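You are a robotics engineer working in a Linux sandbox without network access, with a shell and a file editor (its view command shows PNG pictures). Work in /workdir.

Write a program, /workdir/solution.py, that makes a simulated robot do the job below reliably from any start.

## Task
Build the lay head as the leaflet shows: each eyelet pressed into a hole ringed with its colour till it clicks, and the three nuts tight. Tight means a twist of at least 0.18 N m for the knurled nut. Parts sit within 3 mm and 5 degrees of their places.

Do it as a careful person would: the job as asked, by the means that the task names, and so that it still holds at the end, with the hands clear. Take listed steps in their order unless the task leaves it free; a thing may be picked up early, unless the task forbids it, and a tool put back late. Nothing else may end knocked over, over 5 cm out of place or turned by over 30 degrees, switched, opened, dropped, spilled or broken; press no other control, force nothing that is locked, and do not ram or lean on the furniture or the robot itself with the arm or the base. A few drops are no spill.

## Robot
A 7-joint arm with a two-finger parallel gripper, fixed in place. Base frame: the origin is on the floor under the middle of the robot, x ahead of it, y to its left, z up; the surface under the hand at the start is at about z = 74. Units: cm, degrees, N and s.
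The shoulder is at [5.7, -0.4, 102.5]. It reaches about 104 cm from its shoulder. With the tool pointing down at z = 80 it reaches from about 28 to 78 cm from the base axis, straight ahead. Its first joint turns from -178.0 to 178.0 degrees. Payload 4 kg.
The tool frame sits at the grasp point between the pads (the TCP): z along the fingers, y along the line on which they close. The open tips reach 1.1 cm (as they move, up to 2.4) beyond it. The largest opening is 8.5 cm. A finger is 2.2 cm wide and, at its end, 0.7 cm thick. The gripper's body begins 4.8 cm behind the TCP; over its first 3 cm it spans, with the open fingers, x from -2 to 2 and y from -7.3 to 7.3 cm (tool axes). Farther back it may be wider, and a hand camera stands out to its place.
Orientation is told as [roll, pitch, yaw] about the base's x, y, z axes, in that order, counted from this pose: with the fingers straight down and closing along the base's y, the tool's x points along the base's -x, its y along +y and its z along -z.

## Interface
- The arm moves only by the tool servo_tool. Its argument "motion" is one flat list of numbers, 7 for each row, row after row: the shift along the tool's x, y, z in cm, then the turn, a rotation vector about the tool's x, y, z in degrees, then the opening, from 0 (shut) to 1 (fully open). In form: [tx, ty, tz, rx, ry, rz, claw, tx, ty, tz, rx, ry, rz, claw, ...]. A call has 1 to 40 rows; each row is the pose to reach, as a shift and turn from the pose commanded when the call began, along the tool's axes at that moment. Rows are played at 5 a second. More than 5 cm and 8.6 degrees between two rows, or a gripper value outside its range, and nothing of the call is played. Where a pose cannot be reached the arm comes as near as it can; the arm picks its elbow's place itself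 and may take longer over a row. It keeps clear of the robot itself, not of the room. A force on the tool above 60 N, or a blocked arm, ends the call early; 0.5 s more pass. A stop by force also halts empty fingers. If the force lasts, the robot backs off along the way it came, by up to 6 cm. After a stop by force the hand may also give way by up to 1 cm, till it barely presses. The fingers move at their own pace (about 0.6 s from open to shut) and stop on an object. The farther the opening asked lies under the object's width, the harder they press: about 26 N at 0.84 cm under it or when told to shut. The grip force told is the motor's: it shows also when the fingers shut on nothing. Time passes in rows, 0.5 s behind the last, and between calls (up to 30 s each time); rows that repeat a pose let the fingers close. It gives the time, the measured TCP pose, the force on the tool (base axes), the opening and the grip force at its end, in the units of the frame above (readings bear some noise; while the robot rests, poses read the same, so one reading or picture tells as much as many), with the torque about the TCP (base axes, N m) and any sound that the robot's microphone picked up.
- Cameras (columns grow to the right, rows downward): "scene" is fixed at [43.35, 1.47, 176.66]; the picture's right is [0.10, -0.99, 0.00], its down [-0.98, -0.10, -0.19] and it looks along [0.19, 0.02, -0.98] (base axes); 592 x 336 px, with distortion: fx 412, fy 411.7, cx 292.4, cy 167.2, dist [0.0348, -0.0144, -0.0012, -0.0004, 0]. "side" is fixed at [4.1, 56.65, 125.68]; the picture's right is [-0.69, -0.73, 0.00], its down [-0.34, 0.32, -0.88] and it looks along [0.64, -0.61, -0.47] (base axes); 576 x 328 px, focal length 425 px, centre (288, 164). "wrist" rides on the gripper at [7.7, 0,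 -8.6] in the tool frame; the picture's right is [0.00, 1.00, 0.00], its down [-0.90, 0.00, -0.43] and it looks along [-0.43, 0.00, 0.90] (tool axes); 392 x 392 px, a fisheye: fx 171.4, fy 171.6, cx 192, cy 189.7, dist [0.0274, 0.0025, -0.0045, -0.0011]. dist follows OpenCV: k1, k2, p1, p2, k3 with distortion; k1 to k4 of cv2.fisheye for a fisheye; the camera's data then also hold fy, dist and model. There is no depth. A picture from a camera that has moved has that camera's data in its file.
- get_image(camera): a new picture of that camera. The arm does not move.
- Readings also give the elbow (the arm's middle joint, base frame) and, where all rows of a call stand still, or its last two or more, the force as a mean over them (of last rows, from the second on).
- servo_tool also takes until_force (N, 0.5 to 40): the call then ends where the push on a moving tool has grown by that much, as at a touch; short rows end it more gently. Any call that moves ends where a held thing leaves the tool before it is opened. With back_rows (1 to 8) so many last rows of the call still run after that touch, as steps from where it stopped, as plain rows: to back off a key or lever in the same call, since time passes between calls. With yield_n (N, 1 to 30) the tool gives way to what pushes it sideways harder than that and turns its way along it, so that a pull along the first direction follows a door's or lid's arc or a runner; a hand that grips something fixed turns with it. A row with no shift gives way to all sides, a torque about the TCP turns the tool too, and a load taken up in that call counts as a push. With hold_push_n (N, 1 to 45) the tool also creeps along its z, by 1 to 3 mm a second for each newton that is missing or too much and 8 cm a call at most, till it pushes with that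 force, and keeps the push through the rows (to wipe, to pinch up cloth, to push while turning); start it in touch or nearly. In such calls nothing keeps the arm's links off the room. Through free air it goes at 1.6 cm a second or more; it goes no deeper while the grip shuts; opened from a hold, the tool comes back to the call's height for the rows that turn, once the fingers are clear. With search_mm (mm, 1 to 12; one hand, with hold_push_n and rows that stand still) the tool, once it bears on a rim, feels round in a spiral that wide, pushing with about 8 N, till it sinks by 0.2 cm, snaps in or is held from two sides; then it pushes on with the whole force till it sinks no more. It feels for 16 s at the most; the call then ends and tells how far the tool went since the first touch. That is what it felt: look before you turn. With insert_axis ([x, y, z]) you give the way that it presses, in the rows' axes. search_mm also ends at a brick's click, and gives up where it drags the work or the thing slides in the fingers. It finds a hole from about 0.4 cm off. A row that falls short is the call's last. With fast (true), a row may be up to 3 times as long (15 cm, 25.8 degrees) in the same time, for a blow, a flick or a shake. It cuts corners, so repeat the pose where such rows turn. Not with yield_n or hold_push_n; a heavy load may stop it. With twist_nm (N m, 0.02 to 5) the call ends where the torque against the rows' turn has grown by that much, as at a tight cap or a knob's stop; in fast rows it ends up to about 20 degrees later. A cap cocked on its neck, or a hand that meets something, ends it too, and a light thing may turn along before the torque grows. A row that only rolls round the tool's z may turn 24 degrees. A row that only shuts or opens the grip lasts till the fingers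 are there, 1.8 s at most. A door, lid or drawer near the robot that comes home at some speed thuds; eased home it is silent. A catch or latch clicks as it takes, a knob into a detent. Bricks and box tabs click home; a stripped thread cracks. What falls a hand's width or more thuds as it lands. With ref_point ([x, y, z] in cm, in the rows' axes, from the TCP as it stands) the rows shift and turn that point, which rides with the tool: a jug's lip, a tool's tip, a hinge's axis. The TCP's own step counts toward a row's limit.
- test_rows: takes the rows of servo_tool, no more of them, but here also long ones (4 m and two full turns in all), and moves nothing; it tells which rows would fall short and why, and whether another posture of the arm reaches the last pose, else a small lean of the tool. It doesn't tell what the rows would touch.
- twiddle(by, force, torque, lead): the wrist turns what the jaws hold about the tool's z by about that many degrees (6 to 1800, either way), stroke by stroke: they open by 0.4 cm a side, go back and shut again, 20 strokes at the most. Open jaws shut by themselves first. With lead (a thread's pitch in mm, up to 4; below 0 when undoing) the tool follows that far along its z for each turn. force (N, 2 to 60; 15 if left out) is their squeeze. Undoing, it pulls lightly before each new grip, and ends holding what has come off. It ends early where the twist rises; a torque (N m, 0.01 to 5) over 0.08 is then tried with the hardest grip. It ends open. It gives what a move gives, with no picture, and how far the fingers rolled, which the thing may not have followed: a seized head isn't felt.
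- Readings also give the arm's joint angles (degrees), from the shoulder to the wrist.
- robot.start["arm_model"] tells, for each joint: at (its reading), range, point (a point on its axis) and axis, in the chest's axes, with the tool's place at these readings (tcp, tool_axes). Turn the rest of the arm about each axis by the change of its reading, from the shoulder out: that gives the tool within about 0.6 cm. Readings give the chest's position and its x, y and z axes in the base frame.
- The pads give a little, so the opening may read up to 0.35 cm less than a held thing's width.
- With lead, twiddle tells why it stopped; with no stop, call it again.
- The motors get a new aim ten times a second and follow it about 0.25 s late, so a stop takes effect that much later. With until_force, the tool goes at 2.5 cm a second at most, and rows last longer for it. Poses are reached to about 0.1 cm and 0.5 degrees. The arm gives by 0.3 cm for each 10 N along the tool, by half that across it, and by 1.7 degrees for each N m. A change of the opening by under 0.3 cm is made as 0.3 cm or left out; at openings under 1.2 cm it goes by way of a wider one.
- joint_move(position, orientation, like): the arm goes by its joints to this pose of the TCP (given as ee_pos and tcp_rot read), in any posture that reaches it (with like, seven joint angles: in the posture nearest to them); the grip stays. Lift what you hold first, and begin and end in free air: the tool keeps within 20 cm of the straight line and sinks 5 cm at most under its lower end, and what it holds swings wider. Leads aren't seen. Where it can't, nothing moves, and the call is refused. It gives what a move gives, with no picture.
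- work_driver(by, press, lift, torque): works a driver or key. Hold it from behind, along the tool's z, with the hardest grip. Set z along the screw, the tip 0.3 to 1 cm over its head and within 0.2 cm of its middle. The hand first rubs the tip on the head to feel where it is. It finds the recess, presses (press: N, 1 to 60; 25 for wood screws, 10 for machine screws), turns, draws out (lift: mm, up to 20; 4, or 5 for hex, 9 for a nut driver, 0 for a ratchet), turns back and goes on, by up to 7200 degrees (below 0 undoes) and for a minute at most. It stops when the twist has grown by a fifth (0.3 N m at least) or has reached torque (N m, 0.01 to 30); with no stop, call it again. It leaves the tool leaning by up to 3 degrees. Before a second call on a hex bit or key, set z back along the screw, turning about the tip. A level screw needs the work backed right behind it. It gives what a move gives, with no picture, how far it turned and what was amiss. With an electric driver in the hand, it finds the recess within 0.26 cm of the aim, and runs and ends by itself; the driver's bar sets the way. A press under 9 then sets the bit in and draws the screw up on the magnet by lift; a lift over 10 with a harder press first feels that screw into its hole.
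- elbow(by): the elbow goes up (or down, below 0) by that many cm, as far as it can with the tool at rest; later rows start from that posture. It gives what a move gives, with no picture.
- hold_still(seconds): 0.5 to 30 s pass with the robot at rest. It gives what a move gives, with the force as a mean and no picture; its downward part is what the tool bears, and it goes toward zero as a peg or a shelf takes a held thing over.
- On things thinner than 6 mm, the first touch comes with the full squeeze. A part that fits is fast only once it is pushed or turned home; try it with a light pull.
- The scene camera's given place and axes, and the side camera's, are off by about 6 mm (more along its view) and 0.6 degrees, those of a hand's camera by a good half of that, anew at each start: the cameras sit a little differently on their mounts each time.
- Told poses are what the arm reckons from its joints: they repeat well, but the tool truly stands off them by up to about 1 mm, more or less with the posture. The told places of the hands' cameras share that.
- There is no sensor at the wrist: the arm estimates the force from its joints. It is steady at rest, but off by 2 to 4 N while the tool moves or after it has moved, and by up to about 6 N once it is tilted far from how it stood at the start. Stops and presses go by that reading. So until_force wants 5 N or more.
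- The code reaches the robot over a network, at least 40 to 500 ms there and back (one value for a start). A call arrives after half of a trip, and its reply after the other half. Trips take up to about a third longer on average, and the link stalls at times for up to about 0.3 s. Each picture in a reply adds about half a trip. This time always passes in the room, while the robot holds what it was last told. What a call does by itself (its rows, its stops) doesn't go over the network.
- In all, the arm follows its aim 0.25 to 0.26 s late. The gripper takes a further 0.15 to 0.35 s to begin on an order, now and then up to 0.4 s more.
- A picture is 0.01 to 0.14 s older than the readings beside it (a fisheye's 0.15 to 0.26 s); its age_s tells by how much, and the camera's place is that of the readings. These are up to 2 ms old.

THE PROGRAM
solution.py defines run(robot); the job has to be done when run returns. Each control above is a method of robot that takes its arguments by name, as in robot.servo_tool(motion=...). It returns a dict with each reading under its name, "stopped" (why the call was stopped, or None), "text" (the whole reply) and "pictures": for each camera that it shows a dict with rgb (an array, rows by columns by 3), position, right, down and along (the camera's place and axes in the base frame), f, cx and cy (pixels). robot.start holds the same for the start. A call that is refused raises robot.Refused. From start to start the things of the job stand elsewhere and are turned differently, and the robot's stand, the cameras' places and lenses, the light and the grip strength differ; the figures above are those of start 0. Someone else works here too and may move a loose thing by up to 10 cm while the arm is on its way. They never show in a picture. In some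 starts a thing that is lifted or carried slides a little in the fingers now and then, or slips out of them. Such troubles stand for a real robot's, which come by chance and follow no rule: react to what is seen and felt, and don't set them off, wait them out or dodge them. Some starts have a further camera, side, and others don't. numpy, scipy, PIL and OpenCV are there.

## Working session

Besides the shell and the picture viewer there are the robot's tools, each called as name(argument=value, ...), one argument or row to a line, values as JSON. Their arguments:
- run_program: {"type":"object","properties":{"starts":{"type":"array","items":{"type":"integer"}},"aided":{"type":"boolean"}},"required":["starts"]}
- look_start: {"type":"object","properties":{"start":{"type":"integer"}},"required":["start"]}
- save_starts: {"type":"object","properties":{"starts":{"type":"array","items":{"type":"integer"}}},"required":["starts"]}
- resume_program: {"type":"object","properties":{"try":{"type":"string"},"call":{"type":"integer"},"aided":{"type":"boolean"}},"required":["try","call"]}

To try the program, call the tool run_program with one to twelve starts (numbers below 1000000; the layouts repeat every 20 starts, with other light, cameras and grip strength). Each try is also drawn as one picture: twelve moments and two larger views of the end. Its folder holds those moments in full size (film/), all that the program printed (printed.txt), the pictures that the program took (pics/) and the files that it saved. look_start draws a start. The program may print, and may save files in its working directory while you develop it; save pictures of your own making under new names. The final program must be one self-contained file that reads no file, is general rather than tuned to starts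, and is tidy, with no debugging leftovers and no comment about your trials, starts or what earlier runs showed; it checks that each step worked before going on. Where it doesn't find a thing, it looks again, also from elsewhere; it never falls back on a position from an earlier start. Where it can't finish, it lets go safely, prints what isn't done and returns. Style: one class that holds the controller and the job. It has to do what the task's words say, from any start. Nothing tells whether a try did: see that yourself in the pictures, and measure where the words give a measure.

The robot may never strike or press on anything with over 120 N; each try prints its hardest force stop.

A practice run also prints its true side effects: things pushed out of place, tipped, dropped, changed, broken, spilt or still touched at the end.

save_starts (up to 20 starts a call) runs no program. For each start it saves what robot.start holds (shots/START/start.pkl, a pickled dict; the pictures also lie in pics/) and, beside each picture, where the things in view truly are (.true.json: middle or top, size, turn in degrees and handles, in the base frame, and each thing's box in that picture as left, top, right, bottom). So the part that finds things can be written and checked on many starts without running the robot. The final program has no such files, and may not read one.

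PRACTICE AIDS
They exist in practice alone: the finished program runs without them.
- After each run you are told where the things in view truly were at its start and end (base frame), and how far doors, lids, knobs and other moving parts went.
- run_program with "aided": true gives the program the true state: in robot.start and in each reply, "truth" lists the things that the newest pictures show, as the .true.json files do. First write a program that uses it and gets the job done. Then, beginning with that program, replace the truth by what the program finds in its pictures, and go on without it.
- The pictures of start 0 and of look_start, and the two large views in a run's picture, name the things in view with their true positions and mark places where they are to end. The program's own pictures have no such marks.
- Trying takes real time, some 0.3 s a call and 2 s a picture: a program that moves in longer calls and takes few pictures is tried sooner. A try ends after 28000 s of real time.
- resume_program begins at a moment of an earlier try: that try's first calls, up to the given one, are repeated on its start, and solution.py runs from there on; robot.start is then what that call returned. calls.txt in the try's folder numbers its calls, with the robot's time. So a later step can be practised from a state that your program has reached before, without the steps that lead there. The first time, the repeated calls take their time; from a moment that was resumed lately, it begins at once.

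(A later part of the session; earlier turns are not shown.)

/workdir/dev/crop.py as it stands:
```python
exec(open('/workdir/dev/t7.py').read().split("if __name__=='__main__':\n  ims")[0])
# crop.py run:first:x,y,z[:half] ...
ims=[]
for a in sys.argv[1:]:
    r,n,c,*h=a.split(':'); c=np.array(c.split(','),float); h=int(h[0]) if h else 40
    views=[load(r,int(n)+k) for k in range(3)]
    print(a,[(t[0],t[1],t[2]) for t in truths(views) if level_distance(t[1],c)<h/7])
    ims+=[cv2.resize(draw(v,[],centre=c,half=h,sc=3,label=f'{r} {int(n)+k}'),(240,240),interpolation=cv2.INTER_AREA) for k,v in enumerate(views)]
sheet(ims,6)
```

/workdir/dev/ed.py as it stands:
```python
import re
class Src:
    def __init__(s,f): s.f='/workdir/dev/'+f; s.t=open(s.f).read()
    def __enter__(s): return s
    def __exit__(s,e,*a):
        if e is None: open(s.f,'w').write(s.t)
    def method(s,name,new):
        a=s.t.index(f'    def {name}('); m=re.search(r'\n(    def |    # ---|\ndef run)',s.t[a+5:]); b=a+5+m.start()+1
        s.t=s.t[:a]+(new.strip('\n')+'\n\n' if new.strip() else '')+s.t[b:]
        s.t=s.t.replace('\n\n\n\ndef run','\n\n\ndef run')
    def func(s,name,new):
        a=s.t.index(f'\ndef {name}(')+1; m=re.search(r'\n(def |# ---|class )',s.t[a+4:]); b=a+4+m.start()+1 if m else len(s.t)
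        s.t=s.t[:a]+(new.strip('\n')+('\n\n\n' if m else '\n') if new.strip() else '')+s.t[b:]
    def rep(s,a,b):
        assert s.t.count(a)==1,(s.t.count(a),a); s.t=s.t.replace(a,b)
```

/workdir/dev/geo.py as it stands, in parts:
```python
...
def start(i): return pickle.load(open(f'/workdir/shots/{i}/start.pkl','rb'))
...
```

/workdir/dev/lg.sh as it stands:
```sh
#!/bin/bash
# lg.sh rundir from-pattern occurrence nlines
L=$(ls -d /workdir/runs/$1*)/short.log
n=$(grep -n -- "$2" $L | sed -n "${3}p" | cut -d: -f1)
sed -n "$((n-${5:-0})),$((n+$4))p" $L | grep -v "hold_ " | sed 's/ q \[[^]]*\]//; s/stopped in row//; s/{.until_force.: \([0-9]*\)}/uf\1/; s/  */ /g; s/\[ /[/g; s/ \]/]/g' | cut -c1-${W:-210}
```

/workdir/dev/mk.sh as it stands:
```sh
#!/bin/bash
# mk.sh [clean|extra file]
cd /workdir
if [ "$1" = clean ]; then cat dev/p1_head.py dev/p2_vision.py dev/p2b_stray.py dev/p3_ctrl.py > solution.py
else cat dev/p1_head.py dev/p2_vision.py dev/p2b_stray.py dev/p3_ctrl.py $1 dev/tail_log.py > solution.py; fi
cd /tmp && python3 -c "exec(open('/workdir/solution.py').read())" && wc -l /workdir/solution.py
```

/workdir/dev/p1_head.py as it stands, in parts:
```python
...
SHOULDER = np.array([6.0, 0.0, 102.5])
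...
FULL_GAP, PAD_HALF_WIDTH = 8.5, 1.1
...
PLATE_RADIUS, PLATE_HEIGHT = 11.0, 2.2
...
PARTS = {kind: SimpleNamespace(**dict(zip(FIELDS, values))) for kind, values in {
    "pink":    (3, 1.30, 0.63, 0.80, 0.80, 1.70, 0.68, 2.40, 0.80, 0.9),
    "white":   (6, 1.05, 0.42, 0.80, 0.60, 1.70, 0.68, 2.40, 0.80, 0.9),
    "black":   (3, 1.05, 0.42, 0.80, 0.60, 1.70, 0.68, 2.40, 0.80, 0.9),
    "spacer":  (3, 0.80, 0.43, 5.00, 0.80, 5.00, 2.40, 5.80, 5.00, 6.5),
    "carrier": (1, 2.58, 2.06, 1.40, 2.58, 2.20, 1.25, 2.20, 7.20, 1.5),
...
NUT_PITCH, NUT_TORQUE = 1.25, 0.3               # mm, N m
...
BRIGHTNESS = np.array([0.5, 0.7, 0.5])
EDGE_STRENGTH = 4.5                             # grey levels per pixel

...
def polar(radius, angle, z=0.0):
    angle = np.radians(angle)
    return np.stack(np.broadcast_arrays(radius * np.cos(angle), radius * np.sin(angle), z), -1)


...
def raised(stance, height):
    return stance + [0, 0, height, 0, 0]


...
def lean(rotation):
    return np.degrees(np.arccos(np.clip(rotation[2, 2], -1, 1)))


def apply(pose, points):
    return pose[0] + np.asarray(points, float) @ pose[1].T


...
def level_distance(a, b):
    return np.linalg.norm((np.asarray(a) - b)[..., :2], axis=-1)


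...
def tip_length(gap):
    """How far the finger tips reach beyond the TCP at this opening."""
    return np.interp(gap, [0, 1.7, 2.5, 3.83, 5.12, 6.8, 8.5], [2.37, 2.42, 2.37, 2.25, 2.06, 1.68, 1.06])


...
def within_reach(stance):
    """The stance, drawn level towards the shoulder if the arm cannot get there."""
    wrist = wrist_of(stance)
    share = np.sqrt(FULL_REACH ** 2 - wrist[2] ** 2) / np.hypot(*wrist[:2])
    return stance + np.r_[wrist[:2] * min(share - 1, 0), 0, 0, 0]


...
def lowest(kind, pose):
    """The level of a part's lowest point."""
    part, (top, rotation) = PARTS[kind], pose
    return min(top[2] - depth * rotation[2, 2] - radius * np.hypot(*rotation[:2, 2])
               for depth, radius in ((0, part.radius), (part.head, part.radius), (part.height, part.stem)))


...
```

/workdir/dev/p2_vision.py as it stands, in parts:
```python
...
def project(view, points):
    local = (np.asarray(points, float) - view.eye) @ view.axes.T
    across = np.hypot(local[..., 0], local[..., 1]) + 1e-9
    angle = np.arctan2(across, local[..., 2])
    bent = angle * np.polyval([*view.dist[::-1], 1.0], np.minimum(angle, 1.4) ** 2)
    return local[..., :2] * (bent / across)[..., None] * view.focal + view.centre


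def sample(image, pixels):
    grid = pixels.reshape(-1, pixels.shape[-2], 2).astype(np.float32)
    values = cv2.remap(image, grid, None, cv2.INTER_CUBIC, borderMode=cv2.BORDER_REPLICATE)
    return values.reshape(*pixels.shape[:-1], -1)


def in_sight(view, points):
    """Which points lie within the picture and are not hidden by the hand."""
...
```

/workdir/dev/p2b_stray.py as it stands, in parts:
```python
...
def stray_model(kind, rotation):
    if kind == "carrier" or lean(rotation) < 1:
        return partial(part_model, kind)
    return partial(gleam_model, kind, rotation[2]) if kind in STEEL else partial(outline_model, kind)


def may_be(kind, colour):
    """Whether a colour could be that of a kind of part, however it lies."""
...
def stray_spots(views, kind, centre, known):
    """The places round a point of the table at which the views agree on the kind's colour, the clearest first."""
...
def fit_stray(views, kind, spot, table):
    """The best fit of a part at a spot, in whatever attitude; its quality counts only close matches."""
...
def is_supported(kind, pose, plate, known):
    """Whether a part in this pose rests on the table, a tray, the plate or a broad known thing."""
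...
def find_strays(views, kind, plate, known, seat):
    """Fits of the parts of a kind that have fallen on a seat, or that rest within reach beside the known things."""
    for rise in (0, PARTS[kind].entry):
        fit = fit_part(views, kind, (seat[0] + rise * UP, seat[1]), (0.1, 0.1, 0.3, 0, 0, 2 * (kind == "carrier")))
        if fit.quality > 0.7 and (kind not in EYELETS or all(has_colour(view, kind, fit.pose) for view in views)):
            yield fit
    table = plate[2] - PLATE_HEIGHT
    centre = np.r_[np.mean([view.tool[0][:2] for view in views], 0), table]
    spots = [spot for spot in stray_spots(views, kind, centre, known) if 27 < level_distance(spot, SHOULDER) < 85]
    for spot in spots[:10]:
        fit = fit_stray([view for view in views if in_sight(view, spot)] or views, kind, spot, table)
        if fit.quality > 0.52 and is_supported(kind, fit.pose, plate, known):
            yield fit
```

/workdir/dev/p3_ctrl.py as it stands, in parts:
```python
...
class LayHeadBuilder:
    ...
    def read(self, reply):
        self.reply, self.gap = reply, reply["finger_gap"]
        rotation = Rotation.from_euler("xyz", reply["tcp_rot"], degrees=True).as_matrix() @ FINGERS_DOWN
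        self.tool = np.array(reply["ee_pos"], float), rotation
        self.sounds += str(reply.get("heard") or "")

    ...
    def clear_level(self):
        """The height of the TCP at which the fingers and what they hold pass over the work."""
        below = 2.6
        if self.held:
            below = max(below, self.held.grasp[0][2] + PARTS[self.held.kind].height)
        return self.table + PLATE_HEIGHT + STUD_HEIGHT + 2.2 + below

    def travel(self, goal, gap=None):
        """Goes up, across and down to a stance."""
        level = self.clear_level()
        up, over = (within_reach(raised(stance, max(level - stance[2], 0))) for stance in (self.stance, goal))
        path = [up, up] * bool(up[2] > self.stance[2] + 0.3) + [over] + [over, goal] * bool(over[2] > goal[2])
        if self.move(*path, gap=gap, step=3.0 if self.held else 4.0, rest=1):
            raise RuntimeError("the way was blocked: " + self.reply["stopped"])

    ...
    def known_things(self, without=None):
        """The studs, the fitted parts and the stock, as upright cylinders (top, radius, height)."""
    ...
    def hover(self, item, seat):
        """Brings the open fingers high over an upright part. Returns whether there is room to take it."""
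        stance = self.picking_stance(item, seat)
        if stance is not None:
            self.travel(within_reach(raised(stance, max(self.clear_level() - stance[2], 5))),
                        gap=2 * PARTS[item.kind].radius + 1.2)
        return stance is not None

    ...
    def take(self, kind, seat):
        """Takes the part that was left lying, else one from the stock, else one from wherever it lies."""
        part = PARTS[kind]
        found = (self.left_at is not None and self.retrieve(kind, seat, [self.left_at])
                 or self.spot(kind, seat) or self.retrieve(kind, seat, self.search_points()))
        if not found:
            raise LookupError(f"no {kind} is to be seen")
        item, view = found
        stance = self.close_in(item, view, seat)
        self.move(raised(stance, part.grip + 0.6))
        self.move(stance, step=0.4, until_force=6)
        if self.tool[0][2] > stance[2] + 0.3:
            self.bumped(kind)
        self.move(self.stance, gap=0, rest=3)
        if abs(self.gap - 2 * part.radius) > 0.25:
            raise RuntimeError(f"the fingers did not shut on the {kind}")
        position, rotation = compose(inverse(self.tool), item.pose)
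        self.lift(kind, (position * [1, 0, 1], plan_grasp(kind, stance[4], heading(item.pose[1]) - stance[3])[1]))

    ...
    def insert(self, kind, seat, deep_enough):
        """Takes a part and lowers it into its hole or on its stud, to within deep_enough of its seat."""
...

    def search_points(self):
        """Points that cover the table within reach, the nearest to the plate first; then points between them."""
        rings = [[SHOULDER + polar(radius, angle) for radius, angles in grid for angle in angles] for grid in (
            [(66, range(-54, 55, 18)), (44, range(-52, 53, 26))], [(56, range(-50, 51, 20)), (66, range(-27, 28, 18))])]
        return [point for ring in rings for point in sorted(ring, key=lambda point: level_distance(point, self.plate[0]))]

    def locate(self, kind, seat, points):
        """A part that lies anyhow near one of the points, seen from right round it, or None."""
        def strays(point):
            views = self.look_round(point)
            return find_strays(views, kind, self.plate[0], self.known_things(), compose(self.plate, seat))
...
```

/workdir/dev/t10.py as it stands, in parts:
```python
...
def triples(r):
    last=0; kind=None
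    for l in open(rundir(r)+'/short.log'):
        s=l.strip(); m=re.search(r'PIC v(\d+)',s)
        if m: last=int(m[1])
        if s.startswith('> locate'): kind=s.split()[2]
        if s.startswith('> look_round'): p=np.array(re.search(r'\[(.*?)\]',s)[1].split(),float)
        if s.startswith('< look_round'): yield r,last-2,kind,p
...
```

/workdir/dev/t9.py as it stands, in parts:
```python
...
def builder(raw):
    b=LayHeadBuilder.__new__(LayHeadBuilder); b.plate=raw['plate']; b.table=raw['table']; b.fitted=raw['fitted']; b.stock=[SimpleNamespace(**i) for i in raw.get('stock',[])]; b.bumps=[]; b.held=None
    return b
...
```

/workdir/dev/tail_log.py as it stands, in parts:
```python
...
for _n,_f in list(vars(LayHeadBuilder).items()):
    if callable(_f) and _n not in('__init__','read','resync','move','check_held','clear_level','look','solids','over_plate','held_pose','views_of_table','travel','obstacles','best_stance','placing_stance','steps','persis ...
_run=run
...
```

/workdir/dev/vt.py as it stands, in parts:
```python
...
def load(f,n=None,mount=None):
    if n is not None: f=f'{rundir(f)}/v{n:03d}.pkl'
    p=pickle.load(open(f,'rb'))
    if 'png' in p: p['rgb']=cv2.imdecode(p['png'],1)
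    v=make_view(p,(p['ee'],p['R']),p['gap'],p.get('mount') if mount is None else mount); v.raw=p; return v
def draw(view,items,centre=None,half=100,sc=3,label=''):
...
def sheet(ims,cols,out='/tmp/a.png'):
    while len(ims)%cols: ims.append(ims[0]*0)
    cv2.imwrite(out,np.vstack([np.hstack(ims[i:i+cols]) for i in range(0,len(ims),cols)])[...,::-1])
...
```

run_program(
  starts=[16,8],
  aided=true,
)

```text
start 16: the program ran to its end; ended at 996 s after 420 calls; force stops 0; side effects: none; picture: runs/027_start16/film.png
truly, at the start (base frame, cm): lay plate middle [62.0, 3.7, 78.4], turned -97.0 degrees; die carrier middle [77.1, -23.2, 75.1], turned -81.0 degrees; closing die middle [72.1, -36.6, 75.4], turned -58.0 degrees; long spacer middle [62.0, -13.5, 77.3], turned -90.0 degrees; long spacer middle [62.0, -20.0, 77.3], turned -90.0 degrees; long spacer middle [62.0, -26.5, 77.3], turned -90.0 degrees; pink eyelet middle [58.5, 34.8, 75.6], turned -90.0 degrees; pink eyelet middle [64.1, 40.2, 75.6], turned -90.0 degrees; pink eyelet middle [58.5, 24.0, 75.6], turned -90.0 degrees; black eyelet middle [64.1, 29.4, 75.6], turned -90.0 degrees; white eyelet middle [69.7, 34.8, 75.6], turned -90.0 degrees; white eyelet middle [58.5, 40.2, 75.6], turned -90.0 degrees; black eyelet middle [69.7, 24.0, 75.6], turned -90.0 degrees; white eyelet middle [58.5, 29.4, 75.6], turned -90.0 degrees; white eyelet middle [64.1, 34.8, 75.6], turned -90.0 degrees; black eyelet middle [69.7, 40.2, 75.6], turned -90.0 degrees
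truly, at the end (base frame, cm): lay plate middle [62.0, 3.7, 78.4], turned -97.0 degrees; die carrier middle [77.1, -23.2, 75.1], turned -81.0 degrees; closing die middle [72.1, -36.6, 75.4], turned -58.0 degrees; long spacer middle [62.0, -13.5, 77.3], turned -90.0 degrees; long spacer middle [62.0, -20.0, 77.3], turned -90.0 degrees; long spacer middle [62.0, -26.5, 77.3], turned -90.0 degrees; pink eyelet middle [58.5, 34.8, 75.6], turned -90.0 degrees; pink eyelet middle [64.1, 40.2, 75.6], turned -90.0 degrees; pink eyelet middle [58.5, 24.0, 75.6], turned -90.0 degrees; black eyelet middle [64.1, 29.4, 75.6], turned -90.0 degrees; white eyelet middle [69.7, 34.8, 75.6], turned -90.0 degrees; white eyelet middle [58.5, 40.2, 75.6], turned -90.0 degrees; black eyelet middle [69.7, 24.0, 75.6], turned -90.0 degrees; white eyelet middle [58.5, 29.4, 75.6], turned -90.0 degrees; white eyelet middle [64.1, 34.8, 75.6], turned -90.0 degrees; black eyelet middle [69.7, 40.2, 75.6], turned -90.0 degrees
Trying again: the fingers met something beside the nut
Trying again: the fingers met something beside the nut

start 8: the program ran to its end; ended at 763 s after 363 calls; force stops 0; side effects: none; picture: runs/027_start8/film.png
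truly, at the start (base frame, cm): lay plate middle [64.6, 4.5, 78.4], turned -113.0 degrees; die carrier middle [75.2, -19.3, 75.1], turned -101.0 degrees; closing die middle [72.0, -33.7, 75.4], turned -61.0 degrees; long spacer middle [62.0, -13.5, 77.3], turned -90.0 degrees; long spacer middle [62.0, -20.0, 77.3], turned -90.0 degrees; long spacer middle [62.0, -26.5, 77.3], turned -90.0 degrees; pink eyelet middle [58.5, 34.8, 75.6], turned -90.0 degrees; pink eyelet middle [64.1, 40.2, 75.6], turned -90.0 degrees; pink eyelet middle [58.5, 24.0, 75.6], turned -90.0 degrees; black eyelet middle [64.1, 29.4, 75.6], turned -90.0 degrees; white eyelet middle [69.7, 34.8, 75.6], turned -90.0 degrees; white eyelet middle [58.5, 40.2, 75.6], turned -90.0 degrees; black eyelet middle [69.7, 24.0, 75.6], turned -90.0 degrees; white eyelet middle [58.5, 29.4, 75.6], turned -90.0 degrees; white eyelet middle [64.1, 34.8, 75.6], turned -90.0 degrees; black eyelet middle [69.7, 40.2, 75.6], turned -90.0 degrees
truly, at the end (base frame, cm): lay plate middle [64.6, 4.5, 78.4], turned -113.0 degrees; die carrier middle [75.2, -19.3, 75.1], turned -101.0 degrees; closing die middle [72.0, -33.7, 75.4], turned -61.0 degrees; long spacer middle [62.0, -13.5, 77.3], turned -90.0 degrees; long spacer middle [62.0, -20.0, 77.3], turned -90.0 degrees; long spacer middle [62.0, -26.5, 77.3], turned -90.0 degrees; pink eyelet middle [58.5, 34.8, 75.6], turned -90.0 degrees; pink eyelet middle [64.1, 40.2, 75.6], turned -90.0 degrees; pink eyelet middle [58.5, 24.0, 75.6], turned -90.0 degrees; black eyelet middle [64.1, 29.4, 75.6], turned -90.0 degrees; white eyelet middle [69.7, 34.8, 75.6], turned -90.0 degrees; white eyelet middle [58.5, 40.2, 75.6], turned -90.0 degrees; black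 eyelet middle [69.7, 24.0, 75.6], turned -90.0 degrees; white eyelet middle [58.5, 29.4, 75.6], turned -90.0 degrees; white eyelet middle [64.1, 34.8, 75.6], turned -90.0 degrees; black eyelet middle [69.7, 40.2, 75.6], turned -90.0 degrees
Trying again: the nut is not where it was seen
Trying again: the part slipped out of the fingers
CRASH RuntimeError('the part slipped out of the fingers')
```

```bash
cd /workdir; for r in 027_start16 027_start8; do grep -h "DROP\|PIC\|< locate\|< turning_plan\|! take\|left the tool\|> spot" runs/$r/short.log | awk '/PIC/{p=$3;next}{print p,$0}' | sed 's/ q \[[^]]*\]//; s/stopped in row//; s/{.until_force.: \([0-9]*\)}/uf\1/; s/  */ /g; s/\[ /[/g; s/ \]/]/g; s/RuntimeError//; s/{kind=nut,pose=//; s/,sightings=1}//; s/turning_plan {stance=//' | cut -c1-120 | tail -n +2; echo; done
```

```text
v014 DROP nut [44.26 0.23 81.] first view 15
v020 < locate P([47.09 6.14 73.94],[179.6 0. 0.8])
v020 < [47.49 5.8 76.48 -39.51 -16.],width=2.78,depth=0.39,last=54.00,left=109.33}
v023 < locate P([39.43 3.38 75.84],[55.1 23.3 -10.1])
v023 < [39.31 3.76 76.82 -72.22 -8.],width=2.79,depth=1.00,last=51.74,left=0.34}
v026 < locate P([40.32 2.23 76.14],[0. 0. 0.])
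v028 DROP nut [45.59 5.15 81.1] first view 29
v034 < locate P([43.24 -1.14 73.92],[179.4 0. 1.4])
v034 < [43.65 -1.46 76.45 -37.75 -16.],width=2.78,depth=0.40,last=54.00,left=108.90}
v037 < locate P([38.98 3.36 75.78],[60.4 7.2 4.3])
v037 < [38.92 3.76 76.77 -78.18 -8.],width=2.87,depth=1.00,last=52.77,left=2.35}
v040 < locate P([40.1 2.34 76.16],[0. 0. 0.])
v042 DROP nut [44.17 1.68 81.05] first view 43
v045 < locate P([49.62 -0.07 75.42],[72.5 52.8 0.])
v045 < [49.25 0.77 76.64 -6.1 -12.],width=3.46,depth=1.00,last=54.00,left=52.05}
v048 > spot nut P([6.4 0. 7.95],[0. 0. 0.]) 
v050 DROP nut [44.59 -5.99 81.03] first view 51
v053 < locate P([46.85 -5.53 75.35],[-66.2 64.3 6.1])
v053 < [46.63 -5.77 76.62 52.28 -16.],width=2.87,depth=1.00,last=54.00,left=22.41}
v056 < locate P([39.79 3.01 76.15],[0. 0. 0.])
v058 ! take ('the fingers met something beside the nut')
v061 < locate P([39.78 3.01 76.17],[0. 0. 0.])
v063 ! take ('the fingers met something beside the nut')
v066 < locate P([39.78 3.01 76.14],[0. 0. 0.])
v068 DROP nut [45.26 4.22 81.01] first view 69
v071 < locate P([41.1 -0.1 75.43],[52.6 -75.2 7.9])
v071 < [41.48 0.11 76.69 -120.16 -12.],width=3.34,depth=1.00,last=54.00,left=32.03}
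v074 < locate P([40.56 3.33 76.15],[0. 0. 0.])
v076 DROP nut [45. 5.38 81.01] first view 77

v014 DROP nut [44.55 7.98 80.91] first view 15
v020 < locate P([46.99 2.43 73.83],[-179.7 -0. 0.1])
v020 < [46.9 2.96 76.38 99.4 -16.],width=2.78,depth=0.38,last=54.00,left=109.66}
v023 < locate P([42.38 4.25 75.69],[49.6 36. -2.6])
v023 < [42.16 4.59 76.68 -53.33 -8.],width=2.85,depth=1.00,last=53.22,left=1.89}
v026 < locate P([42.7 2.67 76.12],[0. 0. 0.])
v028 DROP nut [45.2 -5.56 81.] first view 29
v034 < locate P([49.15 -10.24 73.86],[180. 0. 0.7])
v034 < [49.67 -10.31 76.4 -7.35 -16.],width=2.78,depth=0.38,last=54.00,left=109.53}
v037 < locate P([42.26 4.12 75.76],[54.6 22.1 1.3])
v037 < [42.11 4.49 76.72 -65.51 -8.],width=2.83,depth=1.00,last=50.85,left=1.46}
v040 < locate P([42.64 2.86 76.09],[0. 0. -0.])
v042 ! take ('the nut is not where it was seen')
v048 < locate P([39.34 9.07 76.1],[0. 0. 0.])
v050 DROP nut [45.46 -3.39 81.07] first view 51
v056 < locate P([51.75 0.98 73.81],[-179.7 -0. -2.2])
v056 < [52.26 1.05 76.34 7.23 -16.],width=2.78,depth=0.41,last=54.00,left=108.55}
v059 < locate P([42.42 4.41 75.72],[56.7 23.1 1.4])
v059 < [42.26 4.78 76.72 -65.1 -8.],width=2.84,depth=1.00,last=53.18,left=1.69}
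v062 < locate P([42.77 2.76 76.09],[0. 0. 0.])
v064 #339 servo 721.9 [42.84 2.76 79.5] [0.0, -0.3, 5.2] e [0.06 -0.02 -0.33] F [1.4, -0.4, -1.4] Mz -0.14 g 0.0 22.9 5:
v064 ! take ('the part slipped out of the fingers')
v067 < locate P([42.73 2.77 76.1],[0. 0. 0.])
v069 #362 servo 763.0 [42.82 2.82 88.3] [0.0, -0.1, 8.2] e [-1.79 -0.28 0.07] F [1.8, -1.0, -1.0] Mz -0.11 g 0.0 20.5 5:
```

```bash
cd /workdir; W=190 dev/lg.sh 027_start16 "PIC v057" 1 12 | grep -v "^ *[<>]"; W=190 dev/lg.sh 027_start16 "PIC v062" 1 10 | grep -v "^ *[<>]"; W=190 dev/lg.sh 027_start16 "PIC v045" 1 22 | grep -v "^ *[<>]"; python3 dev/crop.py 27_16:43:49.6,0,75.4:60 27_16:46:40,3,75:150 27_16:54:39.8,3,76:60 27_8:38:42.6,2.8,76:90 >/dev/null
```

```text
 #315 PIC v057
 #316 servo 776.7 [39.77 3.05 83.4] [-0.4, -0.1, 4.8] e [-0.02 0.04 0.01] F [1.5, 2.3, 3.2] Mz -0.01 g 4.03 0.1 
 #317 servo 779.2 [39.76 3.02 79.67] [-0.4, -0.1, 4.7] e [-0.03 0.01 -0.02] F [2.1, 2.6, 1.6] Mz 0.27 g 4.03 0.0 uf10 
 #319 PIC v058
 #320 servo 782.1 [39.83 3.02 79.08] [-0.3, -0.1, 4.8] e [0.05 0. -0.01] F [0.4, 2.7, 2.8] Mz 0.18 g 4.03 0.1 
 #321 servo 783.6 [39.82 2.97 78.75] [-0.5, -0.2, 4.7] e [0.04 -0.05 1.36] F [0.9, 2.7, 1.5] Mz 0.1 g 4.03 0.2 uf6 3: TOUCH 
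 ! bumped RuntimeError('the fingers met something beside the nut')
 #335 PIC v062
 #336 servo 815.6 [39.75 3.01 83.39] [-0.2, 0.0, 60.0] e [-0.03 0. -0.03] F [1.1, 0.3, 2.8] Mz 0.09 g 3.97 0.1 
 #337 servo 818.1 [39.78 2.98 79.71] [-0.2, 0.0, 60.0] e [0. -0.03 -0.01] F [-1.4, 1.3, 1.2] Mz 0.14 g 3.97 0.0 uf10 
 #339 PIC v063
 #340 servo 821.1 [39.79 3.01 79.14] [-0.2, 0.0, 60.0] e [-0. -0.04 0.02] F [1.3, 1.4, 2.1] Mz 0.07 g 3.97 0.1 
 #341 servo 822.6 [39.86 2.98 78.78] [-0.3, 0.0, 60.0] e [0.07 -0.07 1.36] F [0.7, 2.0, 1.8] Mz -0.01 g 3.97 0.0 uf6 4: TOUCH 
 #237 PIC v045
 #238 servo 569.4 [49.26 0.72 87.55] [0.1, 11.9, -5.9] e [0.01 -0.05 0.02] F [-0.6, 2.1, 0.6] Mz 0.09 g 4.41 0.2 
 #239 servo 570.4 [49.26 0.82 86.52] [0.1, 12.0, -5.8] e [0.01 0.05 -0.01] F [-1.1, 1.0, 0.9] Mz 0.1 g 4.41 0.0 
 #240 servo 574.2 [49.26 0.8 79.66] [0.1, 12.0, -5.8] e [0.01 0.03 0.02] F [-0.4, 3.1, -0.3] Mz 0.33 g 4.41 0.0 uf10 
 #241 servo 577.7 [49.25 0.84 76.36] [0.1, 12.0, -5.8] e [0. 0.07 0.22] F [-0.1, 2.4, 2.4] Mz 0.27 g 4.41 0.1 uf6 12: TOUCH 
 #242 servo 578.8 [49.27 0.83 76.49] [0.1, 11.9, -5.8] e [0.02 0.06 0.03] F [-0.8, 2.6, 1.6] Mz 0.2 g 4.41 0.1 
 #243 servo 581.0 [49.32 0.82 76.55] [0.2, 12.0, -5.8] e [0.07 0.05 0.09] F [-0.92, 2.97, 3.08] Mz 0.2 g 2.92 27.7 
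 #244 servo 582.8 [49.27 0.79 79.01] [0.1, 11.9, -5.8] e [0.02 0.02 0.05] F [1.0, 2.3, 1.1] Mz -0.03 g 2.92 27.4 
 #245 servo 586.6 [40.49 3.67 88.08] [0.0, 12.0, -68.0] e [0.04 0.01 -0.03] F [-0.2, 2.2, 0.1] Mz 0.01 g 2.92 28.0 
 #246 servo 589.6 [40.48 3.72 88.14] [0.1, -54.0, -68.2] e [0.03 0.06 0.03] F [0.3, 1.8, 1.0] Mz 0.09 g 2.92 27.3 
 #247 servo 594.4 [40.54 3.7 78.08] [0.1, -54.0, -68.2] e [0.09 0.04 -0.05] F [0.5, 3.8, 1.0] Mz 0.06 g 2.92 27.6 uf12 
 #248 servo 597.6 [40.54 3.7 76.28] [0.1, -54.0, -68.2] e [0.09 0.04 2.15] F [0.1, 3.3, 2.2] Mz 0.08 g 2.92 27.8 uf6 12: TOUCH 
 #249 servo 599.5 [40.54 3.7 76.28] [0.1, -54.0, -68.2] e [0.09 0.04 0.] F [0.07, 3.17, 1.83] Mz 0.12 g 3.99 0.2 
 #250 servo 600.9 [40.51 3.65 78.38] [0.1, -53.9, -68.2] e [0.06 -0.01 0.] F [-0.3, 2.5, 1.3] Mz -0.03 g 3.99 0.0 
 #251 servo 602.7 [40.45 3.66 88.18] [0.1, -53.8, -68.3] e [-0. -0. 0.07] F [0.4, 3.6, 1.7] Mz -0.21 g 3.99 0.1 
```

View /tmp/a.png

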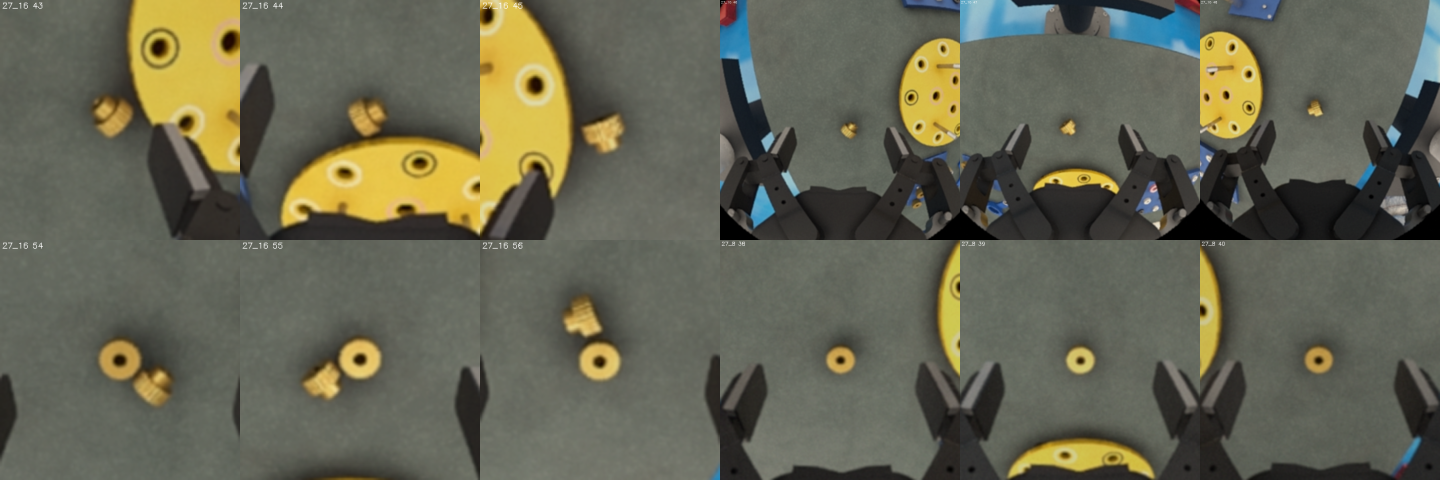

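```bash
cd /workdir; cat > /tmp/s.py <<'EOF'
exec(open('/workdir/dev/t9.py').read().split("if __name__=='__main__':\n  ims=[]\n  for a")[0])
views=[load('27_16',46+k) for k in range(3)]; b=builder(views[0].raw); kind='nut'
centre=np.r_[np.mean([v.tool[0] for v in views],0)[:2],b.table]
spots=stray_spots(views,kind,centre,b.known_things()); print(spots[:12]); ims=[]
for s in spots[:10]:
    if s[0]<46:
        f=fit_stray(views,kind,s,b.table); print(s,f.pose[0],lean(f.pose[1]),f.quality,lowest(kind,f.pose),b.table)
        ims+=[draw(v,[(stray_model(kind,f.pose[1]),f.pose)],centre=s,half=24,sc=6) for v in views]
sheet(ims,3)
EOF
python3 /tmp/s.py
```

```text
[[41.45  1.02 75.63]
 [56.2  11.27 75.23]
 [54.2  -1.98 75.63]
 [51.45  4.77 77.63]
 [49.95  2.27 82.43]
 [57.45 -5.23 76.43]
 [57.45  4.02 77.63]]
[41.45  1.02 75.63] [40.72  0.35 75.47] 88.58769084426575 0.5183422471865528 74.0433558050472 74.02999999999999
```

View /tmp/a.png

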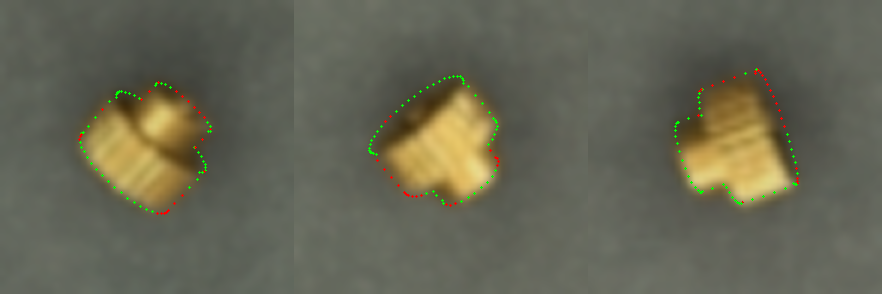

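```bash
cd /workdir; cat > dev/t12.py <<'EOF'
exec(open('/workdir/dev/t10.py').read().split("def one(c)")[0])
def one(c):
    r,n,kind,p=c; views=[load(r,n+k) for k in range(3)]; b=builder(views[0].raw); known=b.known_things(); out=[]
    centre=np.r_[np.mean([v.tool[0] for v in views],0)[:2],b.table]
    for s in [s for s in stray_spots(views,kind,centre,known) if 27<level_distance(s,SHOULDER)<85][:10]:
        f=fit_stray([v for v in views if in_sight(v,s)] or views,kind,s,b.table)
        if f.quality>0.33 and is_supported(kind,f.pose,b.plate[0],known):
            out.append(f"({f.pose[0][0]:.0f},{f.pose[0][1]:.0f},{f.pose[0][2]:.1f} L{lean(f.pose[1]):.0f} q{f.quality:.2f} r{level_distance(f.pose[0],b.plate[0]):.0f})")
    return f'{r}:{n} '+' '.join(out) if out else ''
if __name__=='__main__':
    cs=[c for r in sys.argv[1].split(',') for c in triples(r) if c[2]==sys.argv[2]][::int(sys.argv[3])]
    with Pool(2) as P: print('\n'.join(filter(None,P.map(one,cs,1))))
EOF
time python3 dev/t12.py 25_8,25_16 nut 2 | cut -c1-200
```

```text
25_8:104 (57,10,76.8 L95 q0.38 r9) (63,1,76.2 L173 q0.40 r4)
25_8:116 (59,-21,74.7 L179 q0.80 r25) (61,-6,76.3 L115 q0.36 r11)
25_8:141 (68,-5,77.2 L59 q0.33 r10) (57,-2,77.6 L60 q0.39 r10) (53,4,76.0 L58 q0.38 r11)
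25_8:147 (54,4,76.0 L63 q0.36 r11) (73,8,76.4 L67 q0.38 r10) (61,7,83.1 L68 q0.37 r4)
25_8:153 (57,-3,77.4 L66 q0.38 r11)
25_16:111 (67,-5,77.5 L70 q0.36 r11) (64,2,78.7 L65 q0.45 r3) (59,-21,74.9 L178 q0.74 r24)
25_16:117 (36,11,74.0 L178 q0.82 r27) (56,14,77.4 L93 q0.48 r11) (57,1,81.5 L65 q0.42 r5)
25_16:123 (35,4,75.9 L61 q0.73 r26) (51,1,76.5 L102 q0.34 r11) (51,8,75.4 L114 q0.41 r11) (57,1,81.1 L57 q0.39 r5)
25_16:129 (41,11,74.0 L179 q0.88 r21) (55,-3,76.7 L94 q0.38 r9) (56,1,80.6 L106 q0.38 r6)
25_16:135 (40,11,76.0 L58 q0.60 r23) (52,1,76.0 L65 q0.41 r9) (58,1,81.4 L66 q0.40 r5)
25_16:141 (39,2,76.2 L0 q0.83 r22) (52,7,75.7 L65 q0.33 r10) (57,1,81.4 L65 q0.41 r5)
25_16:161 (66,2,77.2 L85 q0.44 r5)
25_16:193 (65,12,76.5 L121 q0.36 r9) (55,-5,77.3 L63 q0.48 r11) (64,1,78.9 L17 q0.40 r4)
25_16:199 (71,3,75.7 L68 q0.40 r10) (64,5,81.3 L63 q0.33 r3) (58,5,83.1 L61 q0.40 r4)
25_16:205 (60,-7,75.9 L115 q0.39 r11) (52,-29,75.4 L92 q0.64 r34)
25_16:211 (38,7,74.0 L179 q0.81 r23) (52,1,75.8 L65 q0.41 r9) (55,-3,76.5 L96 q0.46 r9) (57,1,81.4 L66 q0.36 r5)
25_16:217 (32,9,73.9 L179 q0.82 r30)
25_16:223 (38,9,75.4 L91 q0.70 r24)
25_16:229 (40,11,75.1 L179 q0.92 r22) (58,1,81.3 L67 q0.42 r5)
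25_16:235 (36,8,75.4 L88 q0.61 r26) (51,8,76.8 L89 q0.35 r11) (56,1,80.8 L87 q0.38 r6)
25_16:241 (38,2,76.1 L0 q0.81 r23) (51,8,76.7 L89 q0.37 r11) (56,1,80.7 L85 q0.41 r6)
real	2m10.831s
user	4m8.865s
sys	0m1.304s
```

```bash
cd /workdir; cat > /tmp/e6.py <<'EOF'
import sys; sys.path.insert(0,'/workdir/dev')
from ed import Src
with Src('p2b_stray.py') as s:
    s.rep('''        if fit.quality > 0.52 and is_supported(kind, fit.pose, plate, known):
''','''        unmistakable = kind == "nut" and level_distance(spot, plate) > PLATE_RADIUS + 1.5
        if fit.quality > (0.35 if unmistakable else 0.52) and is_supported(kind, fit.pose, plate, known):
''')
EOF
python3 /tmp/e6.py; ls shots | tr '\n' ' '; ls shots/1 shots/1/pics; python3 - <<'EOF'
import glob,cv2,numpy as np
fs=sorted(glob.glob('/workdir/shots/*/pics/*side.png'),key=lambda f:int(f.split('/')[3])); print([f.split('/')[3] for f in fs])
ims=[cv2.imread(f) for f in fs[:12]]
ims=[cv2.resize(im,(384,219),interpolation=cv2.INTER_AREA) for im in ims]
while len(ims)%4: ims.append(ims[0]*0)
cv2.imwrite('/tmp/a.png',np.vstack([np.hstack(ims[i:i+4]) for i in range(0,len(ims),4)]))
EOF
```

```text
0 1 10 11 12 13 14 15 16 17 18 19 2 3 4 5 6 7 8 9 shots/1:
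pics
start.pkl

shots/1/pics:
000_scene.json
000_scene.png
000_scene.true.json
000_side.json
000_side.png
000_side.true.json
000_wrist.json
000_wrist.png
000_wrist.true.json
['0', '1', '2', '3', '4', '5', '6', '7', '8', '9', '10', '11', '12', '13', '14', '15', '16', '17', '18', '19']
```

View /tmp/a.png

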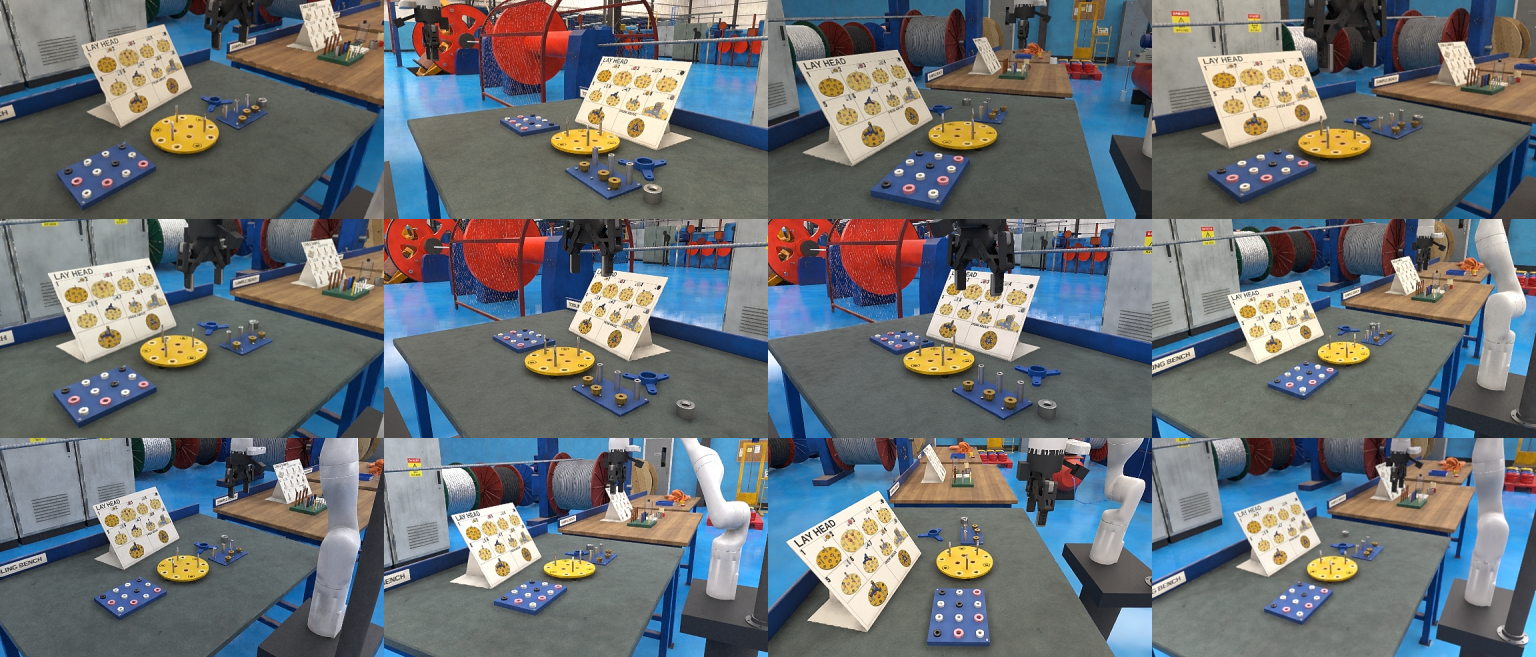

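```bash
cd /workdir; dev/mk.sh clean; awk 'length>120{print FILENAME":"FNR": "$0}' dev/p1_head.py dev/p2_vision.py dev/p2b_stray.py dev/p3_ctrl.py; python3 -m pyflakes solution.py 2>&1 | head; python3 - <<'EOF'
import re
t=open('/workdir/solution.py').read()
for n in re.findall(r'def (\w+)',t)+re.findall(r'\b([A-Z][A-Z_]{2,})\b',t):
    if len(re.findall(r'\b'+n+r'\b',t))<2: print('unused',n)
EOF
sed -n 12,62p dev/p1_head.py
```

```text
1461 /workdir/solution.py
dev/p2_vision.py:285:         return SimpleNamespace(view=view, edges=edges[found], normals=normals[found], targets=targets[found], found=found)
dev/p2b_stray.py:107:         coloured = np.mean([may_be(kind, sample(view.image, project(view, apply(pose, rings)))) for view in views], (0, 2))
dev/p3_ctrl.py:255:             posts += [(top, 0.6, PLATE_HEIGHT) for top in self.plate[0] + polar(PLATE_RADIUS - 0.6, np.arange(0, 360, 6))]
dev/p3_ctrl.py:375:         self.bumps += [[*apply(self.tool, [0, side * (self.gap / 2 + 0.7), tip_length(self.gap)]), 0.3] for side in (-1, 1)]
dev/p3_ctrl.py:483:         return [point for ring in rings for point in sorted(ring, key=lambda point: level_distance(point, self.plate[0]))]
dev/p3_ctrl.py:519:         self.travel(within_reach(raised(plan.stance, max(self.clear_level() - plan.stance[2], 5))), gap=plan.width + 0.9)
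python3.13: No module named pyflakes
unused __init__
unused INTER_CUBIC
unused BORDER_REPLICATE
unused BORDER_CONSTANT
import numpy as np
from scipy.optimize import least_squares
from scipy.spatial.transform import Rotation

UP = np.array([0.0, 0.0, 1.0])
FINGERS_DOWN = np.diag([-1.0, 1.0, -1.0])

# The arm and its hand.
SHOULDER = np.array([6.0, 0.0, 102.5])
WRIST_TO_TCP = 30.95
LEAST_REACH, EASY_REACH, FULL_REACH = 34.0, 72.0, 73.2      # shoulder to wrist
WORK_POSTURE = [-35, 50, -80, 85, -130, -90, -40]   # wrist flipped, so joint 7 is mid-range
STIFFNESS = 18.0                               # N per cm that the arm gives
LEAST_TILT, MOST_TILT = -16, 54                # of the hand close to the table; 10 more over a tall part
FULL_GAP, PAD_HALF_WIDTH = 8.5, 1.1
LENS = np.array([7.7, 0.0, -8.68])
LENS_AXES = np.array([[0.0, 1.0, 0.0], [-0.90259, 0.0, -0.43051], [-0.43051, 0.0, 0.90259]])

TABLE_LEVEL = 74.0                              # roughly; a touch on the plate refines it
TRAY_HEIGHT = 0.8

# The lay plate; its frame is in the middle of its top face, with x towards a stud.
PLATE_RADIUS, PLATE_HEIGHT = 11.0, 2.2
STUD_CIRCLE, STUD_RADIUS, STUD_HEIGHT = 6.4, 0.4, 6.5
STUDS = [(STUD_CIRCLE, a) for a in (0, 120, 240)]
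HOLES = [(3.4, a) for a in (60, 180, 300)] + [(9.0, a) for a in range(20, 360, 40)]
RING_RADII, RING_HALF_WIDTH = [1.5] * 3 + [1.25] * 9, 0.13
ARM_THICKNESS, ARM_HALF_WIDTH = 0.8, 1.15

# The loose parts; a part's frame is in the middle of its top face. Each is a head (its radius and
# depth) on a stem (its radius). grip: how far the finger tips go down it; stored: its top above the
# table; seat: its top above the plate once fitted; entry: how far above that it meets its hole or stud.
FIELDS = ("count", "radius", "bore", "head", "stem", "height", "grip", "stored", "seat", "entry")
PARTS = {kind: SimpleNamespace(**dict(zip(FIELDS, values))) for kind, values in {
    "pink":    (3, 1.30, 0.63, 0.80, 0.80, 1.70, 0.68, 2.40, 0.80, 0.9),
    "white":   (6, 1.05, 0.42, 0.80, 0.60, 1.70, 0.68, 2.40, 0.80, 0.9),
    "black":   (3, 1.05, 0.42, 0.80, 0.60, 1.70, 0.68, 2.40, 0.80, 0.9),
    "spacer":  (3, 0.80, 0.43, 5.00, 0.80, 5.00, 2.40, 5.80, 5.00, 6.5),
    "carrier": (1, 2.58, 2.06, 1.40, 2.58, 2.20, 1.25, 2.20, 7.20, 1.5),
    "nut":     (3, 1.39, 0.46, 1.35, 0.85, 2.15, 1.10, 2.95, 7.95, 0.7),
    "die":     (1, 2.00, 1.15, 2.80, 2.00, 2.80, 1.20, 2.80, 8.60, 1.4),
}.items()}
EYELETS = ("pink", "white", "black")
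STEEL = ("spacer", "die")                       # polished, and alike at both ends

TRIES = 8                                       # of each step
NUT_PITCH, NUT_TORQUE = 1.25, 0.3               # mm, N m

TABLE_COLOUR = np.array([100.0, 104.0, 94.0])   # pictures are balanced to this
YELLOWNESS = np.array([0.5, 0.5, -1.0])
BRIGHTNESS = np.array([0.5, 0.7, 0.5])
```

```bash
cd /workdir; cat > /tmp/e7.py <<'EOF'
import sys; sys.path.insert(0,'/workdir/dev')
from ed import Src
with Src('p2_vision.py') as s:
    s.rep('''        return SimpleNamespace(view=view, edges=edges[found], normals=normals[found], targets=targets[found], found=found)
''','''        return SimpleNamespace(view=view, found=found, edges=edges[found], normals=normals[found],
                               targets=targets[found])
''')
with Src('p2b_stray.py') as s:
    s.rep('''        coloured = np.mean([may_be(kind, sample(view.image, project(view, apply(pose, rings)))) for view in views], (0, 2))
        if not fit.quality or coloured.max() < 0.55 or''','''        coloured = [may_be(kind, sample(view.image, project(view, apply(pose, rings)))) for view in views]
        if not fit.quality or np.mean(coloured, (0, 2)).max() < 0.55 or''')
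with Src('p3_ctrl.py') as s:
    s.rep('''            posts += [(top, 0.6, PLATE_HEIGHT) for top in self.plate[0] + polar(PLATE_RADIUS - 0.6, np.arange(0, 360, 6))]
''','''            rim = self.plate[0] + polar(PLATE_RADIUS - 0.6, np.arange(0, 360, 6))
            posts += [(top, 0.6, PLATE_HEIGHT) for top in rim]
''')
    s.rep('''        self.bumps += [[*apply(self.tool, [0, side * (self.gap / 2 + 0.7), tip_length(self.gap)]), 0.3] for side in (-1, 1)]
''','''        for side in (-1, 1):
            self.bumps.append([*apply(self.tool, [0, side * (self.gap / 2 + 0.7), tip_length(self.gap)]), 0.3])
''')
    s.method('search_points','''
    def search_points(self):
        """Points that cover the table within reach, the nearest to the plate first; then points between them."""
        points = []
        for grid in ([(66, range(-54, 55, 18)), (44, range(-52, 53, 26))],
                     [(56, range(-50, 51, 20)), (66, range(-27, 28, 18))]):
            points += sorted((SHOULDER + polar(radius, angle) for radius, angles in grid for angle in angles),
                             key=lambda point: level_distance(point, self.plate[0]))
        return points
''')
    s.rep('''        self.travel(within_reach(raised(plan.stance, max(self.clear_level() - plan.stance[2], 5))), gap=plan.width + 0.9)
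''','''        self.travel(self.high_over(plan.stance), gap=plan.width + 0.9)
''')
    s.rep('''            self.travel(within_reach(raised(stance, max(self.clear_level() - stance[2], 5))),
                        gap=2 * PARTS[item.kind].radius + 1.2)
''','''            self.travel(self.high_over(stance), gap=2 * PARTS[item.kind].radius + 1.2)
''')
    s.rep('''    def travel(self, goal, gap=None):''','''    def high_over(self, stance):
        return within_reach(raised(stance, max(self.clear_level() - stance[2], 5)))

    def travel(self, goal, gap=None):''')
with Src('p1_head.py') as s:
    a=s.t.index('# The arm and its hand.'); b=s.t.index('FULL_GAP, PAD_HALF_WIDTH')
    s.t=s.t[:a]+'''# The arm and its hand.
SHOULDER = np.array([6.0, 0.0, 102.5])
WRIST_TO_TCP = 30.95
LEAST_REACH, EASY_REACH, FULL_REACH = 34.0, 72.0, 73.2      # shoulder to wrist
WORK_POSTURE = [-35, 50, -80, 85, -130, -90, -40]           # wrist flipped, so that joint 7 is mid-range
STIFFNESS = 18.0                                            # N per cm that the arm gives
LEAST_TILT, MOST_TILT = -16, 54                             # close to the table; 10 more with a tall part
'''+s.t[b:]
    s.rep("TABLE_LEVEL = 74.0                              #","TABLE_LEVEL = 74.0                                          #")
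    s.rep('STEEL = ("spacer", "die")                       #','STEEL = ("spacer", "die")                                   #')
    s.rep('TRIES = 8                                       #','TRIES = 8                                                   #')
    s.rep('NUT_PITCH, NUT_TORQUE = 1.25, 0.3               #','NUT_PITCH, NUT_TORQUE = 1.25, 0.3                           #')
    s.rep('np.array([100.0, 104.0, 94.0])   #','np.array([100.0, 104.0, 94.0])               #')
    s.rep('EDGE_STRENGTH = 4.5                             #','EDGE_STRENGTH = 4.5                                         #')
with Src('tail_log.py') as s:
    s.rep("'clear_level',","'clear_level','high_over',")
EOF
python3 /tmp/e7.py; dev/mk.sh; awk 'length>120{print FILENAME":"FNR}' dev/p1_head.py dev/p2_vision.py dev/p2b_stray.py dev/p3_ctrl.py; python3 - <<'EOF'
import pickle,numpy as np
for i in range(20):
    s=pickle.load(open(f'/workdir/shots/{i}/start.pkl','rb')); print(i,s['chest position'],np.round(s['chest axes'][0],3),s['ee_pos'],s['tcp_rot'],end=' | ' if i%2==0 else '\n')
EOF
```

```text
1530 /workdir/solution.py
0 [-0.03, -0.01, 102.48] [ 1. -0.  0.] [45.62, 5.92, 109.13] [0.0, 0.0, 0.0] | 1 [0.01, -0.01, 102.49] [1. 0. 0.] [31.6, 30.93, 102.11] [0.1, 0.0, -0.1]
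2 [-0.01, -0.01, 102.48] [1. 0. 0.] [48.86, -23.73, 101.88] [0.0, 0.0, 0.0] | 3 [0.02, 0.0, 102.49] [ 1. -0.  0.] [32.25, 35.61, 104.77] [-0.1, 0.0, 0.3]
4 [-0.0, -0.0, 102.48] [ 1. -0.  0.] [48.47, 12.03, 103.08] [0.0, 0.1, -0.1] | 5 [0.03, -0.0, 102.49] [1. 0. 0.] [49.09, -23.38, 106.61] [0.0, 0.0, 0.0]
6 [-0.01, 0.02, 102.49] [1. 0. 0.] [47.57, -26.26, 102.84] [0.0, -0.1, 0.0] | 7 [0.01, -0.01, 102.5] [ 1. -0.  0.] [43.66, -32.36, 107.92] [0.0, 0.0, 0.0]
8 [0.01, 0.01, 102.47] [ 1. -0.  0.] [45.53, -6.2, 109.68] [0.0, 0.1, -0.1] | 9 [0.0, 0.01, 102.49] [1. 0. 0.] [45.99, -0.31, 109.0] [0.0, 0.0, 0.0]
10 [-0.01, -0.0, 102.48] [ 1. -0.  0.] [45.73, 29.4, 105.07] [0.1, 0.0, 0.0] | 11 [0.0, 0.01, 102.48] [1. 0. 0.] [43.88, -13.35, 109.8] [0.0, 0.0, 0.0]
12 [-0.01, 0.0, 102.48] [ 1. -0.  0.] [38.23, 25.61, 99.99] [0.0, -0.1, -0.1] | 13 [-0.01, 0.0, 102.49] [ 1. -0.  0.] [37.87, -29.43, 105.34] [0.0, 0.0, -0.1]
14 [0.01, -0.0, 102.48] [ 1. -0.  0.] [44.35, 22.03, 106.36] [0.1, -0.1, 0.1] | 15 [-0.01, -0.01, 102.48] [ 1. -0.  0.] [45.7, 5.0, 105.49] [0.0, 0.0, 0.0]
16 [-0.01, 0.01, 102.49] [ 1. -0.  0.] [54.27, -3.55, 99.31] [0.0, -0.1, 0.0] | 17 [-0.0, -0.01, 102.49] [1. 0. 0.] [45.84, -2.97, 102.75] [0.0, 0.0, 0.0]
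18 [0.0, 0.0, 102.47] [ 1. -0.  0.] [44.71, 10.72, 109.85] [0.0, 0.0, 0.0] | 19 [0.01, -0.02, 102.49] [ 1. -0.  0.] [45.29, -8.16, 104.91] [0.1, -0.2, -0.2]
```

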